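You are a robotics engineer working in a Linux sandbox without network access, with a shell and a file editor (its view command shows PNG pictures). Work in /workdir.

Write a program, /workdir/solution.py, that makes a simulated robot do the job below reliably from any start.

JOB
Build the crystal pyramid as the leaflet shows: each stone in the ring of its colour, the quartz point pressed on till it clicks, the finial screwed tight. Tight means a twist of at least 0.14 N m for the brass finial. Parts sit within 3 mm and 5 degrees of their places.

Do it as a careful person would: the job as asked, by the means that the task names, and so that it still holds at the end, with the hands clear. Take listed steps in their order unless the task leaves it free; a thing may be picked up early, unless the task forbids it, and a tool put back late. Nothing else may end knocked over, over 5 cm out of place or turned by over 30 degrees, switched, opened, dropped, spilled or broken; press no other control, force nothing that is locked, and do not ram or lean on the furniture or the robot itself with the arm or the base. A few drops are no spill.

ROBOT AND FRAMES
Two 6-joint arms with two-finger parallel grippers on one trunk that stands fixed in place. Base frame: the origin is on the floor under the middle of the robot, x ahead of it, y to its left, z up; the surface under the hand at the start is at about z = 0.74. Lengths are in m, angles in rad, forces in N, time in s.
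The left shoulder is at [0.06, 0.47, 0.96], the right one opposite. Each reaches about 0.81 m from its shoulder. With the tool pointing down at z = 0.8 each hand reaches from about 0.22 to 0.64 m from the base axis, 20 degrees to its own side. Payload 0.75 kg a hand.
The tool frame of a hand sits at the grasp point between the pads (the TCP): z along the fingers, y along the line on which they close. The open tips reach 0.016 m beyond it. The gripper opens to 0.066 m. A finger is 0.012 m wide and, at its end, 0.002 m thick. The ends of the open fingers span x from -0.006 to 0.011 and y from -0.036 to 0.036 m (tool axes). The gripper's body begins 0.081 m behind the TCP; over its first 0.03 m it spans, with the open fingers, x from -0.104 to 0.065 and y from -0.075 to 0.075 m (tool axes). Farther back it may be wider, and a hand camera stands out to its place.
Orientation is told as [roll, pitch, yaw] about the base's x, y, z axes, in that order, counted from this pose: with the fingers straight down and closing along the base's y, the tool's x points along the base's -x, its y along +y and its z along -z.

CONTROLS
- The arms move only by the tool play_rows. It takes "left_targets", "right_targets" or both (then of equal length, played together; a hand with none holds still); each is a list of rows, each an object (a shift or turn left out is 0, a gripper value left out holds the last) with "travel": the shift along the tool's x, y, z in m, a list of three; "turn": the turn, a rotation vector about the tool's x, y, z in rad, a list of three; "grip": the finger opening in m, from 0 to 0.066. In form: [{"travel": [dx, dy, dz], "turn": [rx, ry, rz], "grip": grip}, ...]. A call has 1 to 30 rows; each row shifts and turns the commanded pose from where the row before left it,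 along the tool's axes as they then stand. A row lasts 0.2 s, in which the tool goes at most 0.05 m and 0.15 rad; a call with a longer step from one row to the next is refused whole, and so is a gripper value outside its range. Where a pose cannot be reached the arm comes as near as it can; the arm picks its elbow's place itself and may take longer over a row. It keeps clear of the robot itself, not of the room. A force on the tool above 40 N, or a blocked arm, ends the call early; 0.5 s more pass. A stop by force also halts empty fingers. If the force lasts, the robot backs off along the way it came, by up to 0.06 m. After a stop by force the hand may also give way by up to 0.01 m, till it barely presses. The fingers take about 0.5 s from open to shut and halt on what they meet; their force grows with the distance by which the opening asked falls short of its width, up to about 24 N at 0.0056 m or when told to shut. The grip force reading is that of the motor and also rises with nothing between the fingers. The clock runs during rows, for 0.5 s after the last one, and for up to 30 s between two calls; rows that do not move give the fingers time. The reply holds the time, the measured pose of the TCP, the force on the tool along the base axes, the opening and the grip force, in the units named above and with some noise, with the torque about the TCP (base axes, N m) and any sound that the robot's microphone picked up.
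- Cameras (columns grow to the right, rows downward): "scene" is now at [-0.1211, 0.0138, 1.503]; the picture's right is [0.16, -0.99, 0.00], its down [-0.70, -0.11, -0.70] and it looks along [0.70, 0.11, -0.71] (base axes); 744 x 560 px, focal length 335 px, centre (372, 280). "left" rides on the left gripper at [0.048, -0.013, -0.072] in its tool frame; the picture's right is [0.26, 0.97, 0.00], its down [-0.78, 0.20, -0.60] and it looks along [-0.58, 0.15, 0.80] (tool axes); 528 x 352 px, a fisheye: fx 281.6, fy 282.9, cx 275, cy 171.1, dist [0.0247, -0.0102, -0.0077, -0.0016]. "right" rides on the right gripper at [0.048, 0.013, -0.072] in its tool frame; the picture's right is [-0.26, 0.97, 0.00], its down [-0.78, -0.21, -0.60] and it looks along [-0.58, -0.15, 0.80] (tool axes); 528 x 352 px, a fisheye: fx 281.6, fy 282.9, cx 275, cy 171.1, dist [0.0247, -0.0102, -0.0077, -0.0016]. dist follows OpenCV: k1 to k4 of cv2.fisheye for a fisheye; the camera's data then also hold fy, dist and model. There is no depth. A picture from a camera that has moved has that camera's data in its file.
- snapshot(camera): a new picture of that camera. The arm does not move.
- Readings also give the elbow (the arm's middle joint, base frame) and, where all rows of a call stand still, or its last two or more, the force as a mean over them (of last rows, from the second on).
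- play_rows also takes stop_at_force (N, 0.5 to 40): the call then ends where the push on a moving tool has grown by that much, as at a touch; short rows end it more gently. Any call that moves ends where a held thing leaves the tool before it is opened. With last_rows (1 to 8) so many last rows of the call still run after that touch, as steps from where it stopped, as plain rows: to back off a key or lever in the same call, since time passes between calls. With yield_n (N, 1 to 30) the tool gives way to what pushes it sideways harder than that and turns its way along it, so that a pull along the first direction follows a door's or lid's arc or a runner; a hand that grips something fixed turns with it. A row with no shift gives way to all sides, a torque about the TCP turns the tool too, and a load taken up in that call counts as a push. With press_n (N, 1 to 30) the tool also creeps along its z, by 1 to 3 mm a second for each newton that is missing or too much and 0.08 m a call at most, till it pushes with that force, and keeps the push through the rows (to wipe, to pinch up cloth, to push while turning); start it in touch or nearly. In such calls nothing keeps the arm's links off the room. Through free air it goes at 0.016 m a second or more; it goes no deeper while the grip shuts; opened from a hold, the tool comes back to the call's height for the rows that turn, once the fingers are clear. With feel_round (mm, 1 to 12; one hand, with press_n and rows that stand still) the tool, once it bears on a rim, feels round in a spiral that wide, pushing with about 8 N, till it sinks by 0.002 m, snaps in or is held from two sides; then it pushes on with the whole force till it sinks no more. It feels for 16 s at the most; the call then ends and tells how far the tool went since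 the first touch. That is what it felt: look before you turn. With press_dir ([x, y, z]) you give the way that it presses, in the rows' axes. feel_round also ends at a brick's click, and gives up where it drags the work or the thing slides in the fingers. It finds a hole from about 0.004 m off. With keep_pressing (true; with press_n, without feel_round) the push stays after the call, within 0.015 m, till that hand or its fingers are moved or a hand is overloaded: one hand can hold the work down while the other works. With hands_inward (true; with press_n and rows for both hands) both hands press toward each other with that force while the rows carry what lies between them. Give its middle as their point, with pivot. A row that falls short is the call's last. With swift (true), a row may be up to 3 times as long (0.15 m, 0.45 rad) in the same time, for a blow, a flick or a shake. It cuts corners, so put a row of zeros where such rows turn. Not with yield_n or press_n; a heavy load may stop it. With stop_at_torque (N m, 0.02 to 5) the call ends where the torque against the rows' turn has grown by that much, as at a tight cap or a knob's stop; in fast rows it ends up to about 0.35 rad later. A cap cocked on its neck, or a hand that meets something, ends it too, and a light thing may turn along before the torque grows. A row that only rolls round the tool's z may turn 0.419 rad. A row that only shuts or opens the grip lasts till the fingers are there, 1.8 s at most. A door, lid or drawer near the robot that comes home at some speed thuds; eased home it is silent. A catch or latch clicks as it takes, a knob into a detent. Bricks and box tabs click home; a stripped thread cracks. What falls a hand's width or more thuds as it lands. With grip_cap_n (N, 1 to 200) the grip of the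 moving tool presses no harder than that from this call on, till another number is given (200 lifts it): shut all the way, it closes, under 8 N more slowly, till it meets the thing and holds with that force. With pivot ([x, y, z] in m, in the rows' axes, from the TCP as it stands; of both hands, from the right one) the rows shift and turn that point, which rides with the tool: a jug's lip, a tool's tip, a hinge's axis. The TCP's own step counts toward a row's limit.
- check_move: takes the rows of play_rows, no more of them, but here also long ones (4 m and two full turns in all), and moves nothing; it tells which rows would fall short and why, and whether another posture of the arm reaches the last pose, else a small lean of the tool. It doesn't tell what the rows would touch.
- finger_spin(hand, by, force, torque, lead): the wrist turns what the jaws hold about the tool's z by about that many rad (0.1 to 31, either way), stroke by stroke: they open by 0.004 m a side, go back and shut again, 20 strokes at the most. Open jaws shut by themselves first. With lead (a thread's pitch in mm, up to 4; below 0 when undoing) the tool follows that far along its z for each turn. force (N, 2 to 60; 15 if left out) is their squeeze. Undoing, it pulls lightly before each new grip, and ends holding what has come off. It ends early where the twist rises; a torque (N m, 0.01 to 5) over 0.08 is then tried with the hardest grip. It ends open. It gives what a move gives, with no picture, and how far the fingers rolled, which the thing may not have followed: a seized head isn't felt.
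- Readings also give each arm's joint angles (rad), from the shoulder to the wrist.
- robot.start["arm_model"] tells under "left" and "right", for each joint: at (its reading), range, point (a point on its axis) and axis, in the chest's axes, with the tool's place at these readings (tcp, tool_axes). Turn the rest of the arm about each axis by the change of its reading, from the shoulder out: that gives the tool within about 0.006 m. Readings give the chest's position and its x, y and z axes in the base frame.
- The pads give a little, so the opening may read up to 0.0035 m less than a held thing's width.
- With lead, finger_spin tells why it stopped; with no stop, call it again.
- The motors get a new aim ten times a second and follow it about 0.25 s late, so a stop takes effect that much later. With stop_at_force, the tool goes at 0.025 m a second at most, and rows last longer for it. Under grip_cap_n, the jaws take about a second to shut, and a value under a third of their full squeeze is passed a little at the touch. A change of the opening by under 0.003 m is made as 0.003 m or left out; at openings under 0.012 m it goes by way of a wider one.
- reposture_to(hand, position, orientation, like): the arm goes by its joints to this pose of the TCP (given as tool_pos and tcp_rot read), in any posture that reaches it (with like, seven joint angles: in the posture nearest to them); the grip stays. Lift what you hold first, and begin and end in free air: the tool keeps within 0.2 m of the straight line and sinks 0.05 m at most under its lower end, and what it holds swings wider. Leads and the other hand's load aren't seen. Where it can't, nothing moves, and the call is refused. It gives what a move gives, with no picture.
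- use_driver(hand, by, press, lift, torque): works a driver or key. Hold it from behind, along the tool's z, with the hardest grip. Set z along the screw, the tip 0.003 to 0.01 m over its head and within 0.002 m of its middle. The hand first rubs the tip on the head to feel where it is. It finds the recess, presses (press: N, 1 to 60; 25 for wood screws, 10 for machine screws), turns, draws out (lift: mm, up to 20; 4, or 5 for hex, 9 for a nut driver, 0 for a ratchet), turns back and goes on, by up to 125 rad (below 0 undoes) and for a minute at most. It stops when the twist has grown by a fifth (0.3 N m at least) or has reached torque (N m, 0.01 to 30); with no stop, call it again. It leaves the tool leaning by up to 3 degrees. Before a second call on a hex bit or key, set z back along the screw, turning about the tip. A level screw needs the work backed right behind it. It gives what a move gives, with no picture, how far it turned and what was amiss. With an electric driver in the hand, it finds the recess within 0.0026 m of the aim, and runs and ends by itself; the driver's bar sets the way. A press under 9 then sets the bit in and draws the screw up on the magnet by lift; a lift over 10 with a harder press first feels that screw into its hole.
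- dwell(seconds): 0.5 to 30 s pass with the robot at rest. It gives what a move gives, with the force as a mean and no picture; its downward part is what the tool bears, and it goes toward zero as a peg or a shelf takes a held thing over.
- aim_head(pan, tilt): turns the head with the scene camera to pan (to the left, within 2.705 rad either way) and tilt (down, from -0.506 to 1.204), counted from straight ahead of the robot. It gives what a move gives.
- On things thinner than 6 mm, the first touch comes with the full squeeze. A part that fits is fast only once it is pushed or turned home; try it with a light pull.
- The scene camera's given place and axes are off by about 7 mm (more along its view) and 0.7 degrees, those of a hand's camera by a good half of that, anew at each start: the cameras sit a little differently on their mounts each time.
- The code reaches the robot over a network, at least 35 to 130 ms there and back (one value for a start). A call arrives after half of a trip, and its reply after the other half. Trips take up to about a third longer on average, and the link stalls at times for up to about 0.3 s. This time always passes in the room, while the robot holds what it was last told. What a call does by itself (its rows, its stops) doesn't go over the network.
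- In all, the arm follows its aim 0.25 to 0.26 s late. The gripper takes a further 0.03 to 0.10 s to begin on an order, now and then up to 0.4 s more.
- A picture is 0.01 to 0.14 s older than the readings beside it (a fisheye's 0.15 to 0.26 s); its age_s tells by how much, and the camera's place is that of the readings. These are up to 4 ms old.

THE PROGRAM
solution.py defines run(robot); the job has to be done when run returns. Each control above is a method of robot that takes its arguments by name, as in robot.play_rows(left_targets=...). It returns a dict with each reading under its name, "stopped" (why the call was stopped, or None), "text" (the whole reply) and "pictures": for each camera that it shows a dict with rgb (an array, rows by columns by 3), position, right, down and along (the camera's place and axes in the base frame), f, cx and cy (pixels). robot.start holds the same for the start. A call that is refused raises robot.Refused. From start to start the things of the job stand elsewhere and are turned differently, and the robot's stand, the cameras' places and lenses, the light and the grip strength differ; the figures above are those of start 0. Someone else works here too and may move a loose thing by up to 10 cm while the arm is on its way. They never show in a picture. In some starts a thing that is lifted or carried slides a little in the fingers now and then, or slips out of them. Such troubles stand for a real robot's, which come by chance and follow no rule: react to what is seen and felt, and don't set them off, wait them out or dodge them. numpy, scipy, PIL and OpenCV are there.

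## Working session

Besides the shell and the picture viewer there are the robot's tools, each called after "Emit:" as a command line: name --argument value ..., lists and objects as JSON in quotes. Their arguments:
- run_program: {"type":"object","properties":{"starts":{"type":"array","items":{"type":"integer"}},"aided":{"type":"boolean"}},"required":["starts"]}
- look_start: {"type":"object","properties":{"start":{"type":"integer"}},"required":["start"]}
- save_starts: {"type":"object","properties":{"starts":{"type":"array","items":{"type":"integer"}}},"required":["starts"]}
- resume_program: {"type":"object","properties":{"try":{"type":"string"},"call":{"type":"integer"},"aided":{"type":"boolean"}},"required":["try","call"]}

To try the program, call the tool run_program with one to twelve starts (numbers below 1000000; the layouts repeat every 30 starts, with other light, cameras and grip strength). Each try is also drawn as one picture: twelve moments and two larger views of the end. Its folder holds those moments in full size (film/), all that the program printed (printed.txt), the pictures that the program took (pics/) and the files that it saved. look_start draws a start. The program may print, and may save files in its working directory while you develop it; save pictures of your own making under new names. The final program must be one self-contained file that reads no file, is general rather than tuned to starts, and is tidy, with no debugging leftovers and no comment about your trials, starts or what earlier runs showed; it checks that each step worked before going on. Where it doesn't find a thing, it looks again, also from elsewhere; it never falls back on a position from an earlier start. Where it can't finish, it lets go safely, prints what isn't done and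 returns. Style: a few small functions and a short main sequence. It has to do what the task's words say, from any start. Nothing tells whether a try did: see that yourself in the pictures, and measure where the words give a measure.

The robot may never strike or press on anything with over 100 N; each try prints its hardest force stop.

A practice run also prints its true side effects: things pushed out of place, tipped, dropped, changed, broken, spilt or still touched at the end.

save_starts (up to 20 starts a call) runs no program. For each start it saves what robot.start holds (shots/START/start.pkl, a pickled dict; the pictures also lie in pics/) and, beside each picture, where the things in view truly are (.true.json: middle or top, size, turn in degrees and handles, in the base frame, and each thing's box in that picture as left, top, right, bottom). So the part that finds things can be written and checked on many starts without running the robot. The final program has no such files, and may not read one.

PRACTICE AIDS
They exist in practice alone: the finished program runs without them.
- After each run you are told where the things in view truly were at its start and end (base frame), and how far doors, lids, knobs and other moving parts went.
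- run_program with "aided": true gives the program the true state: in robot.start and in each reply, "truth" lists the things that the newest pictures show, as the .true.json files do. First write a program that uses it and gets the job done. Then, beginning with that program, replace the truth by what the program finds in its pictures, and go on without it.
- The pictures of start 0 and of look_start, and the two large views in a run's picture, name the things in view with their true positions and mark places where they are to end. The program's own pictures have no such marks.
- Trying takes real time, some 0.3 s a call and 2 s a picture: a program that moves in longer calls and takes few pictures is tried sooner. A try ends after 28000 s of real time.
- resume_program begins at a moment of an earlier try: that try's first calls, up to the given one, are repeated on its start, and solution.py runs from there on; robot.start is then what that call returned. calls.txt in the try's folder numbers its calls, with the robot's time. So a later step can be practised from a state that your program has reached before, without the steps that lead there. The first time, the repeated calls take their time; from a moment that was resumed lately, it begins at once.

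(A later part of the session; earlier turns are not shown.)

Emit:
run_program --starts '[61,63,64,68,70,71,72,73,75,76,77,78]'

```text
start 61: the program ran to its end; ended at 175 s after 65 calls; force stops 0; side effects: none; picture: runs/013_start61/film.png
truly, at the start (base frame, m): walnut plinth middle [0.474, -0.032, 0.753], turned -89.0 degrees; tall copper post middle [0.582, 0.315, 0.803], turned -90.0 degrees; tall copper post middle [0.582, 0.275, 0.803], turned -90.0 degrees; tall copper post middle [0.582, 0.235, 0.803], turned -90.0 degrees; tall copper post middle [0.582, 0.195, 0.803], turned -90.0 degrees; short copper post middle [0.538, 0.295, 0.778], turned -90.0 degrees; short copper post middle [0.538, 0.255, 0.778], turned -90.0 degrees; short copper post middle [0.538, 0.215, 0.778], turned -90.0 degrees; short copper post middle [0.538, 0.175, 0.778], turned -90.0 degrees; brass spindle middle [0.582, 0.155, 0.776], turned -90.0 degrees; black spiral disc middle [0.603, -0.246, 0.745], turned -92.0 degrees; copper coil middle [0.619, 0.073, 0.752], turned 79.0 degrees; purple stone middle [0.306, 0.049, 0.755], turned -135.0 degrees; green stone middle [0.61, -0.184, 0.755], turned 7.0 degrees; blue stone middle [0.38, 0.099, 0.755], turned -74.0 degrees; pink stone middle [0.477, 0.266, 0.755], turned 166.0 degrees
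truly, at the end (base frame, m): walnut plinth middle [0.474, -0.032, 0.753], turned -89.0 degrees; tall copper post middle [0.582, 0.315, 0.803], turned -90.0 degrees; tall copper post middle [0.582, 0.275, 0.803], turned -90.0 degrees; tall copper post middle [0.582, 0.235, 0.803], turned -90.0 degrees; tall copper post middle [0.582, 0.195, 0.803], turned -90.0 degrees; short copper post middle [0.538, 0.295, 0.778], turned -90.0 degrees; short copper post middle [0.538, 0.255, 0.778], turned -90.0 degrees; short copper post middle [0.538, 0.215, 0.778], turned -90.0 degrees; short copper post middle [0.538, 0.175, 0.778], turned -90.0 degrees; brass spindle middle [0.582, 0.155, 0.776], turned -90.0 degrees; black spiral disc middle [0.603, -0.246, 0.745], turned -92.0 degrees; copper coil middle [0.619, 0.073, 0.752], turned 79.0 degrees; purple stone middle [0.306, 0.049, 0.755], turned -135.0 degrees; blue stone middle [0.38, 0.099, 0.755], turned -74.0 degrees; pink stone middle [0.477, 0.266, 0.755], turned 166.0 degrees; copper tie frame middle [0.559, -0.402, 0.746], turned -70.0 degrees

start 63: the program ran to its end; ended at 179 s after 66 calls; force stops 0; side effects: none; picture: runs/013_start63/film.png
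truly, at the start (base frame, m): walnut plinth middle [0.516, -0.015, 0.753], turned -95.0 degrees; tall copper post middle [0.582, 0.315, 0.803], turned -90.0 degrees; tall copper post middle [0.582, 0.275, 0.803], turned -90.0 degrees; tall copper post middle [0.582, 0.235, 0.803], turned -90.0 degrees; tall copper post middle [0.582, 0.195, 0.803], turned -90.0 degrees; short copper post middle [0.538, 0.295, 0.778], turned -90.0 degrees; short copper post middle [0.538, 0.255, 0.778], turned -90.0 degrees; short copper post middle [0.538, 0.215, 0.778], turned -90.0 degrees; short copper post middle [0.538, 0.175, 0.778], turned -90.0 degrees; brass spindle middle [0.582, 0.155, 0.776], turned -90.0 degrees; black spiral disc middle [0.355, 0.018, 0.745], turned 152.0 degrees; copper coil middle [0.424, -0.264, 0.752], turned 3.0 degrees; purple stone middle [0.433, 0.125, 0.755], turned 1.0 degrees; green stone middle [0.429, 0.362, 0.755], turned -67.0 degrees; blue stone middle [0.283, 0.163, 0.755], turned 75.0 degrees; pink stone middle [0.341, -0.122, 0.755], turned -131.0 degrees
truly, at the end (base frame, m): walnut plinth middle [0.516, -0.015, 0.753], turned -95.0 degrees; tall copper post middle [0.582, 0.315, 0.803], turned -90.0 degrees; tall copper post middle [0.582, 0.275, 0.803], turned -90.0 degrees; tall copper post middle [0.582, 0.235, 0.803], turned -90.0 degrees; tall copper post middle [0.582, 0.195, 0.803], turned -90.0 degrees; short copper post middle [0.538, 0.295, 0.778], turned -90.0 degrees; short copper post middle [0.538, 0.255, 0.778], turned -90.0 degrees; short copper post middle [0.538, 0.215, 0.778], turned -90.0 degrees; short copper post middle [0.538, 0.175, 0.778], turned -90.0 degrees; brass spindle middle [0.582, 0.155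, 0.776], turned -90.0 degrees; black spiral disc middle [0.355, 0.018, 0.745], turned 152.0 degrees; copper coil middle [0.424, -0.264, 0.752], turned 3.0 degrees; purple stone middle [0.433, 0.125, 0.755], turned 1.0 degrees; green stone middle [0.429, 0.362, 0.755], turned -67.0 degrees; blue stone middle [0.283, 0.163, 0.755], turned 75.0 degrees; pink stone middle [0.341, -0.122, 0.755], turned -131.0 degrees

start 64: the program ran to its end; ended at 179 s after 69 calls; force stops 0; side effects: none; picture: runs/013_start64/film.png
truly, at the start (base frame, m): walnut plinth middle [0.5, -0.02, 0.753], turned -90.0 degrees; tall copper post middle [0.582, 0.315, 0.803], turned -90.0 degrees; tall copper post middle [0.582, 0.275, 0.803], turned -90.0 degrees; tall copper post middle [0.582, 0.235, 0.803], turned -90.0 degrees; tall copper post middle [0.582, 0.195, 0.803], turned -90.0 degrees; short copper post middle [0.538, 0.295, 0.778], turned -90.0 degrees; short copper post middle [0.538, 0.255, 0.778], turned -90.0 degrees; short copper post middle [0.538, 0.215, 0.778], turned -90.0 degrees; short copper post middle [0.538, 0.175, 0.778], turned -90.0 degrees; brass spindle middle [0.582, 0.155, 0.776], turned -90.0 degrees; black spiral disc middle [0.401, -0.172, 0.745], turned 85.0 degrees; copper coil middle [0.335, 0.119, 0.752], turned -7.0 degrees; purple stone middle [0.289, 0.123, 0.755], turned -107.0 degrees; green stone middle [0.481, 0.259, 0.755], turned 141.0 degrees; blue stone middle [0.362, 0.056, 0.755], turned -141.0 degrees; pink stone middle [0.585, 0.098, 0.755], turned 176.0 degrees
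truly, at the end (base frame, m): walnut plinth middle [0.5, -0.02, 0.753], turned -90.0 degrees; tall copper post middle [0.582, 0.315, 0.803], turned -90.0 degrees; tall copper post middle [0.582, 0.275, 0.803], turned -90.0 degrees; tall copper post middle [0.582, 0.235, 0.803], turned -90.0 degrees; tall copper post middle [0.582, 0.195, 0.803], turned -90.0 degrees; short copper post middle [0.538, 0.295, 0.778], turned -90.0 degrees; short copper post middle [0.538, 0.255, 0.778], turned -90.0 degrees; short copper post middle [0.538, 0.215, 0.778], turned -90.0 degrees; short copper post middle [0.538, 0.175, 0.778], turned -90.0 degrees; brass spindle middle [0.582, 0.155, 0.776], turned -90.0 degrees; black spiral disc middle [0.401, -0.172, 0.745], turned 85.0 degrees; copper coil middle [0.335, 0.119, 0.752], turned -7.0 degrees; purple stone middle [0.289, 0.123, 0.755], turned -107.0 degrees; green stone middle [0.481, 0.259, 0.755], turned 141.0 degrees; blue stone middle [0.362, 0.056, 0.755], turned -141.0 degrees; pink stone middle [0.585, 0.098, 0.755], turned 176.0 degrees

start 68: the program ran to its end; ended at 181 s after 66 calls; force stops 0; side effects: none; picture: runs/013_start68/film.png
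truly, at the start (base frame, m): walnut plinth middle [0.55, 0.08, 0.753], turned -90.0 degrees; tall copper post middle [0.632, 0.415, 0.803], turned -90.0 degrees; tall copper post middle [0.632, 0.375, 0.803], turned -90.0 degrees; tall copper post middle [0.632, 0.335, 0.803], turned -90.0 degrees; tall copper post middle [0.632, 0.295, 0.803], turned -90.0 degrees; short copper post middle [0.588, 0.395, 0.778], turned -90.0 degrees; short copper post middle [0.588, 0.355, 0.778], turned -90.0 degrees; short copper post middle [0.588, 0.315, 0.778], turned -90.0 degrees; short copper post middle [0.588, 0.275, 0.778], turned -90.0 degrees; brass spindle middle [0.632, 0.255, 0.776], turned -90.0 degrees; black spiral disc middle [0.691, 0.194, 0.745], turned 170.0 degrees; copper coil middle [0.51, -0.098, 0.752], turned -7.0 degrees; purple stone middle [0.398, 0.167, 0.755], turned -76.0 degrees; green stone middle [0.531, 0.213, 0.755], turned -129.0 degrees; blue stone middle [0.523, 0.556, 0.755], turned 83.0 degrees; pink stone middle [0.435, 0.332, 0.755], turned -130.0 degrees
truly, at the end (base frame, m): walnut plinth middle [0.55, 0.08, 0.753], turned -90.0 degrees; tall copper post middle [0.632, 0.415, 0.803], turned -90.0 degrees; tall copper post middle [0.632, 0.375, 0.803], turned -90.0 degrees; tall copper post middle [0.632, 0.335, 0.803], turned -90.0 degrees; tall copper post middle [0.632, 0.295, 0.803], turned -90.0 degrees; short copper post middle [0.588, 0.395, 0.778], turned -90.0 degrees; short copper post middle [0.588, 0.355, 0.778], turned -90.0 degrees; short copper post middle [0.588, 0.315, 0.778], turned -90.0 degrees; short copper post middle [0.588, 0.275, 0.778], turned -90.0 degrees; brass spindle middle [0.632, 0.255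, 0.776], turned -90.0 degrees; black spiral disc middle [0.691, 0.194, 0.745], turned 170.0 degrees; copper coil middle [0.51, -0.098, 0.752], turned -7.0 degrees; purple stone middle [0.398, 0.167, 0.755], turned -76.0 degrees; green stone middle [0.531, 0.213, 0.755], turned -129.0 degrees; blue stone middle [0.523, 0.556, 0.755], turned 83.0 degrees; pink stone middle [0.435, 0.332, 0.755], turned -130.0 degrees

start 70: the program ran to its end; ended at 257 s after 120 calls; force stops 0; side effects: none; picture: runs/013_start70/film.png
truly, at the start (base frame, m): walnut plinth middle [0.488, -0.023, 0.753], turned 173.0 degrees; tall copper post middle [0.532, 0.315, 0.803], turned -90.0 degrees; tall copper post middle [0.532, 0.275, 0.803], turned -90.0 degrees; tall copper post middle [0.532, 0.235, 0.803], turned -90.0 degrees; tall copper post middle [0.532, 0.195, 0.803], turned -90.0 degrees; short copper post middle [0.488, 0.295, 0.778], turned -90.0 degrees; short copper post middle [0.488, 0.255, 0.778], turned -90.0 degrees; short copper post middle [0.488, 0.215, 0.778], turned -90.0 degrees; short copper post middle [0.488, 0.175, 0.778], turned -90.0 degrees; brass spindle middle [0.532, 0.155, 0.776], turned -90.0 degrees; black spiral disc middle [0.228, 0.084, 0.745], turned 7.0 degrees; copper coil middle [0.291, 0.19, 0.752], turned -134.0 degrees; purple stone middle [0.324, -0.031, 0.755], turned -27.0 degrees; green stone middle [0.34, 0.11, 0.755], turned 21.0 degrees; blue stone middle [0.332, 0.331, 0.755], turned 93.0 degrees; pink stone middle [0.412, 0.307, 0.755], turned 129.0 degrees
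truly, at the end (base frame, m): walnut plinth middle [0.488, -0.023, 0.753], turned 173.0 degrees; tall copper post middle [0.528, 0.312, 0.803], turned -91.0 degrees; tall copper post middle [0.532, 0.275, 0.803], turned -90.0 degrees; tall copper post middle [0.532, 0.235, 0.803], turned -90.0 degrees; tall copper post middle [0.532, 0.195, 0.803], turned -90.0 degrees; short copper post middle [0.488, 0.295, 0.778], turned -90.0 degrees; short copper post middle [0.488, 0.255, 0.778], turned -90.0 degrees; short copper post middle [0.488, 0.215, 0.778], turned -90.0 degrees; short copper post middle [0.488, 0.175, 0.778], turned -90.0 degrees; brass spindle middle [0.532, 0.155, 0.776], turned -90.0 degrees; black spiral disc middle [0.228, 0.084, 0.745], turned 7.0 degrees; copper coil middle [0.291, 0.19, 0.752], turned -134.0 degrees; purple stone middle [0.324, -0.031, 0.755], turned -27.0 degrees; green stone middle [0.34, 0.11, 0.755], turned 21.0 degrees; blue stone middle [0.332, 0.331, 0.755], turned 93.0 degrees; pink stone middle [0.412, 0.307, 0.755], turned 129.0 degrees

start 71: the program ran to its end; ended at 188 s after 76 calls; force stops 0; side effects: none; picture: runs/013_start71/film.png
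truly, at the start (base frame, m): walnut plinth middle [0.501, -0.003, 0.753], turned 95.0 degrees; tall copper post middle [0.532, 0.315, 0.803], turned -90.0 degrees; tall copper post middle [0.532, 0.275, 0.803], turned -90.0 degrees; tall copper post middle [0.532, 0.235, 0.803], turned -90.0 degrees; tall copper post middle [0.532, 0.195, 0.803], turned -90.0 degrees; short copper post middle [0.488, 0.295, 0.778], turned -90.0 degrees; short copper post middle [0.488, 0.255, 0.778], turned -90.0 degrees; short copper post middle [0.488, 0.215, 0.778], turned -90.0 degrees; short copper post middle [0.488, 0.175, 0.778], turned -90.0 degrees; brass spindle middle [0.532, 0.155, 0.776], turned -90.0 degrees; black spiral disc middle [0.413, 0.288, 0.745], turned -7.0 degrees; copper coil middle [0.255, -0.298, 0.752], turned 4.0 degrees; purple stone middle [0.444, 0.433, 0.755], turned 43.0 degrees; green stone middle [0.358, 0.149, 0.755], turned -80.0 degrees; blue stone middle [0.309, 0.13, 0.755], turned 93.0 degrees; pink stone middle [0.239, -0.068, 0.755], turned 124.0 degrees
truly, at the end (base frame, m): walnut plinth middle [0.501, -0.003, 0.753], turned 95.0 degrees; tall copper post middle [0.532, 0.315, 0.803], turned -90.0 degrees; tall copper post middle [0.532, 0.275, 0.803], turned -90.0 degrees; tall copper post middle [0.532, 0.235, 0.803], turned -90.0 degrees; tall copper post middle [0.532, 0.195, 0.803], turned -90.0 degrees; short copper post middle [0.488, 0.295, 0.778], turned -90.0 degrees; short copper post middle [0.488, 0.255, 0.778], turned -90.0 degrees; short copper post middle [0.488, 0.215, 0.778], turned -90.0 degrees; short copper post middle [0.488, 0.175, 0.778], turned -90.0 degrees; brass spindle middle [0.532, 0.155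, 0.776], turned -90.0 degrees; black spiral disc middle [0.413, 0.288, 0.745], turned -7.0 degrees; copper coil middle [0.255, -0.298, 0.752], turned 4.0 degrees; purple stone middle [0.444, 0.433, 0.755], turned 43.0 degrees; green stone middle [0.358, 0.149, 0.755], turned -80.0 degrees; blue stone middle [0.309, 0.13, 0.755], turned 93.0 degrees; pink stone middle [0.239, -0.068, 0.755], turned 124.0 degrees
      ~~~~~~~~~~^^^^^^^^^^^^^^^^^^^^^^^^^^^^^^^^^^^^^^^^^^^^^^^^^^^^^^^^^^^^^^^^^^^^^^^^^^^^^^^^^^^^^^^^^^^^^^^^^^^^^
  File "solution.py", line 709, in steer
    raise Trouble(stopped)
<run_path>.Trouble: stopped in row 6 (left hand): the arm was blocked; the commanded pose is now the measured one

start 72: the program ran to its end; ended at 274 s after 114 calls; force stops 0; side effects: none; picture: runs/013_start72/film.png
truly, at the start (base frame, m): walnut plinth middle [0.484, 0.067, 0.753], turned -9.0 degrees; tall copper post middle [0.532, 0.415, 0.803], turned -90.0 degrees; tall copper post middle [0.532, 0.375, 0.803], turned -90.0 degrees; tall copper post middle [0.532, 0.335, 0.803], turned -90.0 degrees; tall copper post middle [0.532, 0.295, 0.803], turned -90.0 degrees; short copper post middle [0.488, 0.395, 0.778], turned -90.0 degrees; short copper post middle [0.488, 0.355, 0.778], turned -90.0 degrees; short copper post middle [0.488, 0.315, 0.778], turned -90.0 degrees; short copper post middle [0.488, 0.275, 0.778], turned -90.0 degrees; brass spindle middle [0.532, 0.255, 0.776], turned -90.0 degrees; black spiral disc middle [0.418, 0.266, 0.745], turned 8.0 degrees; copper coil middle [0.507, -0.066, 0.752], turned -1.0 degrees; purple stone middle [0.274, 0.338, 0.755], turned 70.0 degrees; green stone middle [0.283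, 0.014, 0.755], turned -129.0 degrees; blue stone middle [0.219, 0.179, 0.755], turned 86.0 degrees; pink stone middle [0.268, 0.147, 0.755], turned -88.0 degrees
truly, at the end (base frame, m): walnut plinth middle [0.484, 0.067, 0.753], turned -9.0 degrees; tall copper post middle [0.532, 0.421, 0.803], turned -92.0 degrees; tall copper post middle [0.532, 0.375, 0.803], turned -90.0 degrees; tall copper post middle [0.532, 0.335, 0.803], turned -90.0 degrees; tall copper post middle [0.532, 0.295, 0.803], turned -90.0 degrees; short copper post middle [0.488, 0.395, 0.778], turned -90.0 degrees; short copper post middle [0.488, 0.355, 0.778], turned -90.0 degrees; short copper post middle [0.488, 0.315, 0.778], turned -90.0 degrees; short copper post middle [0.488, 0.275, 0.778], turned -90.0 degrees; brass spindle middle [0.532, 0.255, 0.776], turned -90.0 degrees; black spiral disc middle [0.418, 0.266, 0.745], turned 8.0 degrees; copper coil middle [0.507, -0.066, 0.752], turned -1.0 degrees; purple stone middle [0.274, 0.338, 0.755], turned 70.0 degrees; green stone middle [0.283, 0.014, 0.755], turned -129.0 degrees; blue stone middle [0.219, 0.179, 0.755], turned 86.0 degrees; pink stone middle [0.268, 0.147, 0.755], turned -88.0 degrees

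start 73: the program ran to its end; ended at 266 s after 114 calls; force stops 0; side effects: none; picture: runs/013_start73/film.png
truly, at the start (base frame, m): walnut plinth middle [0.493, 0.02, 0.753], turned -65.0 degrees; tall copper post middle [0.532, 0.365, 0.803], turned -90.0 degrees; tall copper post middle [0.532, 0.325, 0.803], turned -90.0 degrees; tall copper post middle [0.532, 0.285, 0.803], turned -90.0 degrees; tall copper post middle [0.532, 0.245, 0.803], turned -90.0 degrees; short copper post middle [0.488, 0.345, 0.778], turned -90.0 degrees; short copper post middle [0.488, 0.305, 0.778], turned -90.0 degrees; short copper post middle [0.488, 0.265, 0.778], turned -90.0 degrees; short copper post middle [0.488, 0.225, 0.778], turned -90.0 degrees; brass spindle middle [0.532, 0.205, 0.776], turned -90.0 degrees; black spiral disc middle [0.394, 0.247, 0.745], turned -124.0 degrees; copper coil middle [0.316, 0.211, 0.752], turned 168.0 degrees; purple stone middle [0.294, 0.071, 0.755], turned -54.0 degrees; green stone middle [0.301, 0.398, 0.755], turned -22.0 degrees; blue stone middle [0.529, 0.458, 0.755], turned -178.0 degrees; pink stone middle [0.377, 0.453, 0.755], turned -44.0 degrees
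truly, at the end (base frame, m): walnut plinth middle [0.493, 0.02, 0.753], turned -65.0 degrees; tall copper post middle [0.532, 0.365, 0.803], turned -90.0 degrees; tall copper post middle [0.532, 0.325, 0.803], turned -90.0 degrees; tall copper post middle [0.532, 0.285, 0.803], turned -90.0 degrees; tall copper post middle [0.532, 0.245, 0.803], turned -90.0 degrees; short copper post middle [0.488, 0.345, 0.778], turned -90.0 degrees; short copper post middle [0.488, 0.305, 0.778], turned -90.0 degrees; short copper post middle [0.488, 0.265, 0.778], turned -90.0 degrees; short copper post middle [0.488, 0.225, 0.778], turned -90.0 degrees; brass spindle middle [0.532, 0.205, 0.776], turned -90.0 degrees; black spiral disc middle [0.394, 0.247, 0.745], turned -124.0 degrees; copper coil middle [0.316, 0.211, 0.752], turned 168.0 degrees; purple stone middle [0.294, 0.071, 0.755], turned -54.0 degrees; green stone middle [0.301, 0.398, 0.755], turned -22.0 degrees; blue stone middle [0.529, 0.458, 0.755], turned -178.0 degrees; pink stone middle [0.377, 0.453, 0.755], turned -44.0 degrees

start 75: the program ran to its end; ended at 179 s after 66 calls; force stops 0; side effects: none; picture: runs/013_start75/film.png
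truly, at the start (base frame, m): walnut plinth middle [0.545, 0.014, 0.753], turned 171.0 degrees; tall copper post middle [0.582, 0.365, 0.803], turned -90.0 degrees; tall copper post middle [0.582, 0.325, 0.803], turned -90.0 degrees; tall copper post middle [0.582, 0.285, 0.803], turned -90.0 degrees; tall copper post middle [0.582, 0.245, 0.803], turned -90.0 degrees; short copper post middle [0.538, 0.345, 0.778], turned -90.0 degrees; short copper post middle [0.538, 0.305, 0.778], turned -90.0 degrees; short copper post middle [0.538, 0.265, 0.778], turned -90.0 degrees; short copper post middle [0.538, 0.225, 0.778], turned -90.0 degrees; brass spindle middle [0.582, 0.205, 0.776], turned -90.0 degrees; black spiral disc middle [0.334, -0.183, 0.745], turned -178.0 degrees; copper coil middle [0.327, 0.153, 0.752], turned 20.0 degrees; purple stone middle [0.286, 0.262, 0.755], turned -76.0 degrees; green stone middle [0.628, 0.279, 0.755], turned -113.0 degrees; blue stone middle [0.377, 0.368, 0.755], turned -119.0 degrees; pink stone middle [0.384, 0.211, 0.755], turned -158.0 degrees
truly, at the end (base frame, m): walnut plinth middle [0.545, 0.014, 0.753], turned 171.0 degrees; tall copper post middle [0.582, 0.365, 0.803], turned -90.0 degrees; tall copper post middle [0.582, 0.325, 0.803], turned -90.0 degrees; tall copper post middle [0.582, 0.285, 0.803], turned -90.0 degrees; tall copper post middle [0.582, 0.245, 0.803], turned -90.0 degrees; short copper post middle [0.538, 0.345, 0.778], turned -90.0 degrees; short copper post middle [0.538, 0.305, 0.778], turned -90.0 degrees; short copper post middle [0.538, 0.265, 0.778], turned -90.0 degrees; short copper post middle [0.538, 0.225, 0.778], turned -90.0 degrees; brass spindle middle [0.582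, 0.205, 0.776], turned -90.0 degrees; black spiral disc middle [0.334, -0.183, 0.745], turned -178.0 degrees; copper coil middle [0.327, 0.153, 0.752], turned 20.0 degrees; purple stone middle [0.286, 0.262, 0.755], turned -76.0 degrees; green stone middle [0.628, 0.279, 0.755], turned -113.0 degrees; blue stone middle [0.377, 0.368, 0.755], turned -119.0 degrees; pink stone middle [0.384, 0.211, 0.755], turned -158.0 degrees

start 76: the program ran to its end; ended at 169 s after 66 calls; force stops 0; side effects: none; picture: runs/013_start76/film.png
truly, at the start (base frame, m): walnut plinth middle [0.532, -0.034, 0.753], turned 5.0 degrees; tall copper post middle [0.582, 0.315, 0.803], turned -90.0 degrees; tall copper post middle [0.582, 0.275, 0.803], turned -90.0 degrees; tall copper post middle [0.582, 0.235, 0.803], turned -90.0 degrees; tall copper post middle [0.582, 0.195, 0.803], turned -90.0 degrees; short copper post middle [0.538, 0.295, 0.778], turned -90.0 degrees; short copper post middle [0.538, 0.255, 0.778], turned -90.0 degrees; short copper post middle [0.538, 0.215, 0.778], turned -90.0 degrees; short copper post middle [0.538, 0.175, 0.778], turned -90.0 degrees; brass spindle middle [0.582, 0.155, 0.776], turned -90.0 degrees; black spiral disc middle [0.305, 0.027, 0.745], turned 152.0 degrees; copper coil middle [0.401, 0.051, 0.752], turned 117.0 degrees; purple stone middle [0.49, 0.149, 0.755], turned 11.0 degrees; green stone middle [0.333, 0.266, 0.755], turned -122.0 degrees; blue stone middle [0.404, 0.359, 0.755], turned -148.0 degrees; pink stone middle [0.644, 0.202, 0.755], turned -12.0 degrees
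truly, at the end (base frame, m): walnut plinth middle [0.532, -0.034, 0.753], turned 5.0 degrees; tall copper post middle [0.582, 0.315, 0.803], turned -90.0 degrees; tall copper post middle [0.582, 0.275, 0.803], turned -90.0 degrees; tall copper post middle [0.582, 0.235, 0.803], turned -90.0 degrees; tall copper post middle [0.582, 0.195, 0.803], turned -90.0 degrees; short copper post middle [0.538, 0.295, 0.778], turned -90.0 degrees; short copper post middle [0.538, 0.255, 0.778], turned -90.0 degrees; short copper post middle [0.538, 0.215, 0.778], turned -90.0 degrees; short copper post middle [0.538, 0.175, 0.778], turned -90.0 degrees; brass spindle middle [0.582, 0.155, 0.776], turned -90.0 degrees; black spiral disc middle [0.305, 0.027, 0.745], turned 152.0 degrees; copper coil middle [0.401, 0.051, 0.752], turned 117.0 degrees; purple stone middle [0.49, 0.149, 0.755], turned 11.0 degrees; green stone middle [0.333, 0.266, 0.755], turned -122.0 degrees; blue stone middle [0.404, 0.359, 0.755], turned -148.0 degrees; pink stone middle [0.644, 0.202, 0.755], turned -12.0 degrees

start 77: the program ran to its end; ended at 268 s after 117 calls; force stops 0; side effects: none; picture: runs/013_start77/film.png
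truly, at the start (base frame, m): walnut plinth middle [0.492, -0.021, 0.753], turned -94.0 degrees; tall copper post middle [0.532, 0.315, 0.803], turned -90.0 degrees; tall copper post middle [0.532, 0.275, 0.803], turned -90.0 degrees; tall copper post middle [0.532, 0.235, 0.803], turned -90.0 degrees; tall copper post middle [0.532, 0.195, 0.803], turned -90.0 degrees; short copper post middle [0.488, 0.295, 0.778], turned -90.0 degrees; short copper post middle [0.488, 0.255, 0.778], turned -90.0 degrees; short copper post middle [0.488, 0.215, 0.778], turned -90.0 degrees; short copper post middle [0.488, 0.175, 0.778], turned -90.0 degrees; brass spindle middle [0.532, 0.155, 0.776], turned -90.0 degrees; black spiral disc middle [0.324, 0.121, 0.745], turned 36.0 degrees; copper coil middle [0.309, -0.34, 0.752], turned -167.0 degrees; green stone middle [0.595, 0.225, 0.755], turned -61.0 degrees; blue stone middle [0.427, 0.316, 0.755], turned -26.0 degrees; pink stone middle [0.271, -0.004, 0.755], turned -169.0 degrees; copper tie frame middle [0.539, -0.259, 0.746], turned 80.0 degrees
truly, at the end (base frame, m): walnut plinth middle [0.492, -0.021, 0.753], turned -94.0 degrees; tall copper post middle [0.532, 0.315, 0.803], turned -90.0 degrees; tall copper post middle [0.532, 0.275, 0.803], turned -90.0 degrees; tall copper post middle [0.532, 0.235, 0.803], turned -90.0 degrees; tall copper post middle [0.532, 0.195, 0.803], turned -90.0 degrees; short copper post middle [0.488, 0.295, 0.778], turned -90.0 degrees; short copper post middle [0.488, 0.255, 0.778], turned -90.0 degrees; short copper post middle [0.488, 0.215, 0.778], turned -90.0 degrees; short copper post middle [0.488, 0.175, 0.778], turned -90.0 degrees; brass spindle middle [0.532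, 0.155, 0.776], turned -90.0 degrees; black spiral disc middle [0.324, 0.121, 0.745], turned 36.0 degrees; copper coil middle [0.309, -0.34, 0.752], turned -167.0 degrees; purple stone middle [0.608, 0.319, 0.755], turned -70.0 degrees; green stone middle [0.595, 0.225, 0.755], turned -61.0 degrees; blue stone middle [0.427, 0.316, 0.755], turned -26.0 degrees; pink stone middle [0.271, -0.004, 0.755], turned -169.0 degrees

start 78: the program ran to its end; ended at 259 s after 114 calls; force stops 0; side effects: none; picture: runs/013_start78/film.png
truly, at the start (base frame, m): walnut plinth middle [0.436, -0.049, 0.753], turned -97.0 degrees; tall copper post middle [0.532, 0.315, 0.803], turned -90.0 degrees; tall copper post middle [0.532, 0.275, 0.803], turned -90.0 degrees; tall copper post middle [0.532, 0.235, 0.803], turned -90.0 degrees; tall copper post middle [0.532, 0.195, 0.803], turned -90.0 degrees; short copper post middle [0.488, 0.295, 0.778], turned -90.0 degrees; short copper post middle [0.488, 0.255, 0.778], turned -90.0 degrees; short copper post middle [0.488, 0.215, 0.778], turned -90.0 degrees; short copper post middle [0.488, 0.175, 0.778], turned -90.0 degrees; brass spindle middle [0.532, 0.155, 0.776], turned -90.0 degrees; black spiral disc middle [0.335, 0.183, 0.745], turned 6.0 degrees; copper coil middle [0.277, -0.084, 0.752], turned 101.0 degrees; purple stone middle [0.353, 0.239, 0.755], turned -179.0 degrees; green stone middle [0.368, 0.393, 0.755], turned 5.0 degrees; blue stone middle [0.605, 0.295, 0.755], turned -165.0 degrees; pink stone middle [0.303, 0.317, 0.755], turned 150.0 degrees
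truly, at the end (base frame, m): walnut plinth middle [0.436, -0.049, 0.753], turned -97.0 degrees; tall copper post middle [0.532, 0.315, 0.803], turned -90.0 degrees; tall copper post middle [0.532, 0.275, 0.803], turned -90.0 degrees; tall copper post middle [0.532, 0.235, 0.803], turned -90.0 degrees; tall copper post middle [0.532, 0.195, 0.803], turned -90.0 degrees; short copper post middle [0.488, 0.295, 0.778], turned -90.0 degrees; short copper post middle [0.488, 0.255, 0.778], turned -90.0 degrees; short copper post middle [0.488, 0.215, 0.778], turned -90.0 degrees; short copper post middle [0.488, 0.175, 0.778], turned -90.0 degrees; brass spindle middle [0.532, 0.155, 0.776], turned -90.0 degrees; black spiral disc middle [0.335, 0.183, 0.745], turned 6.0 degrees; copper coil middle [0.277, -0.084, 0.752], turned 101.0 degrees; purple stone middle [0.353, 0.239, 0.755], turned -179.0 degrees; green stone middle [0.368, 0.393, 0.755], turned 5.0 degrees; blue stone middle [0.605, 0.295, 0.755], turned -165.0 degrees; pink stone middle [0.303, 0.317, 0.755], turned 150.0 degrees
```

```bash
cd /workdir && ls src dev runs | head -120 && wc -l src/*
```

```text
dev:
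S.py
ba.pkl
ba_finger.py
ba_plinth.py
base0.py
base1.py
build.py
cal10.pkl
dims.py
dry.py
ds10.py
ds7.py
exp2.py
exp3.py
finger.pkl
found10.pkl
kin.py
lay10.pkl
logwrap.py
mont.py
n.sh
ov.py
plot.py
pv.py
top.py
trace.py
traits.pkl
truth.py
vis0.py
x_probe.py
x_tie.py

runs:
002_start1
004_start0
005_start13
006_start22
006_start25
006_start7
007_start21
007_start3
008_start1
009_start26
009_start29
009_start6
010_start30
010_start32
010_start35
010_start36
010_start37
010_start39
010_start44
010_start51
010_start54
010_start59
011_start30
011_start35
011_start36
011_start37
011_start39
011_start44
012_start30
012_start35
012_start36
013_start61
013_start63
013_start64
013_start68
013_start70
013_start71
013_start72
013_start73
013_start75
013_start76
013_start77
013_start78

src:
a_poses.py
b_shapes.py
c_kit.py
d_vision.py
e_survey.py
f_arm.py
g_calib.py
h_bench.py
i_plan.py
j_moves.py
k_job.py
   89 src/a_poses.py
  159 src/b_shapes.py
   96 src/c_kit.py
  174 src/d_vision.py
   68 src/e_survey.py
  180 src/f_arm.py
   76 src/g_calib.py
  145 src/h_bench.py
  145 src/i_plan.py
  228 src/j_moves.py
  167 src/k_job.py
 1527 total
```

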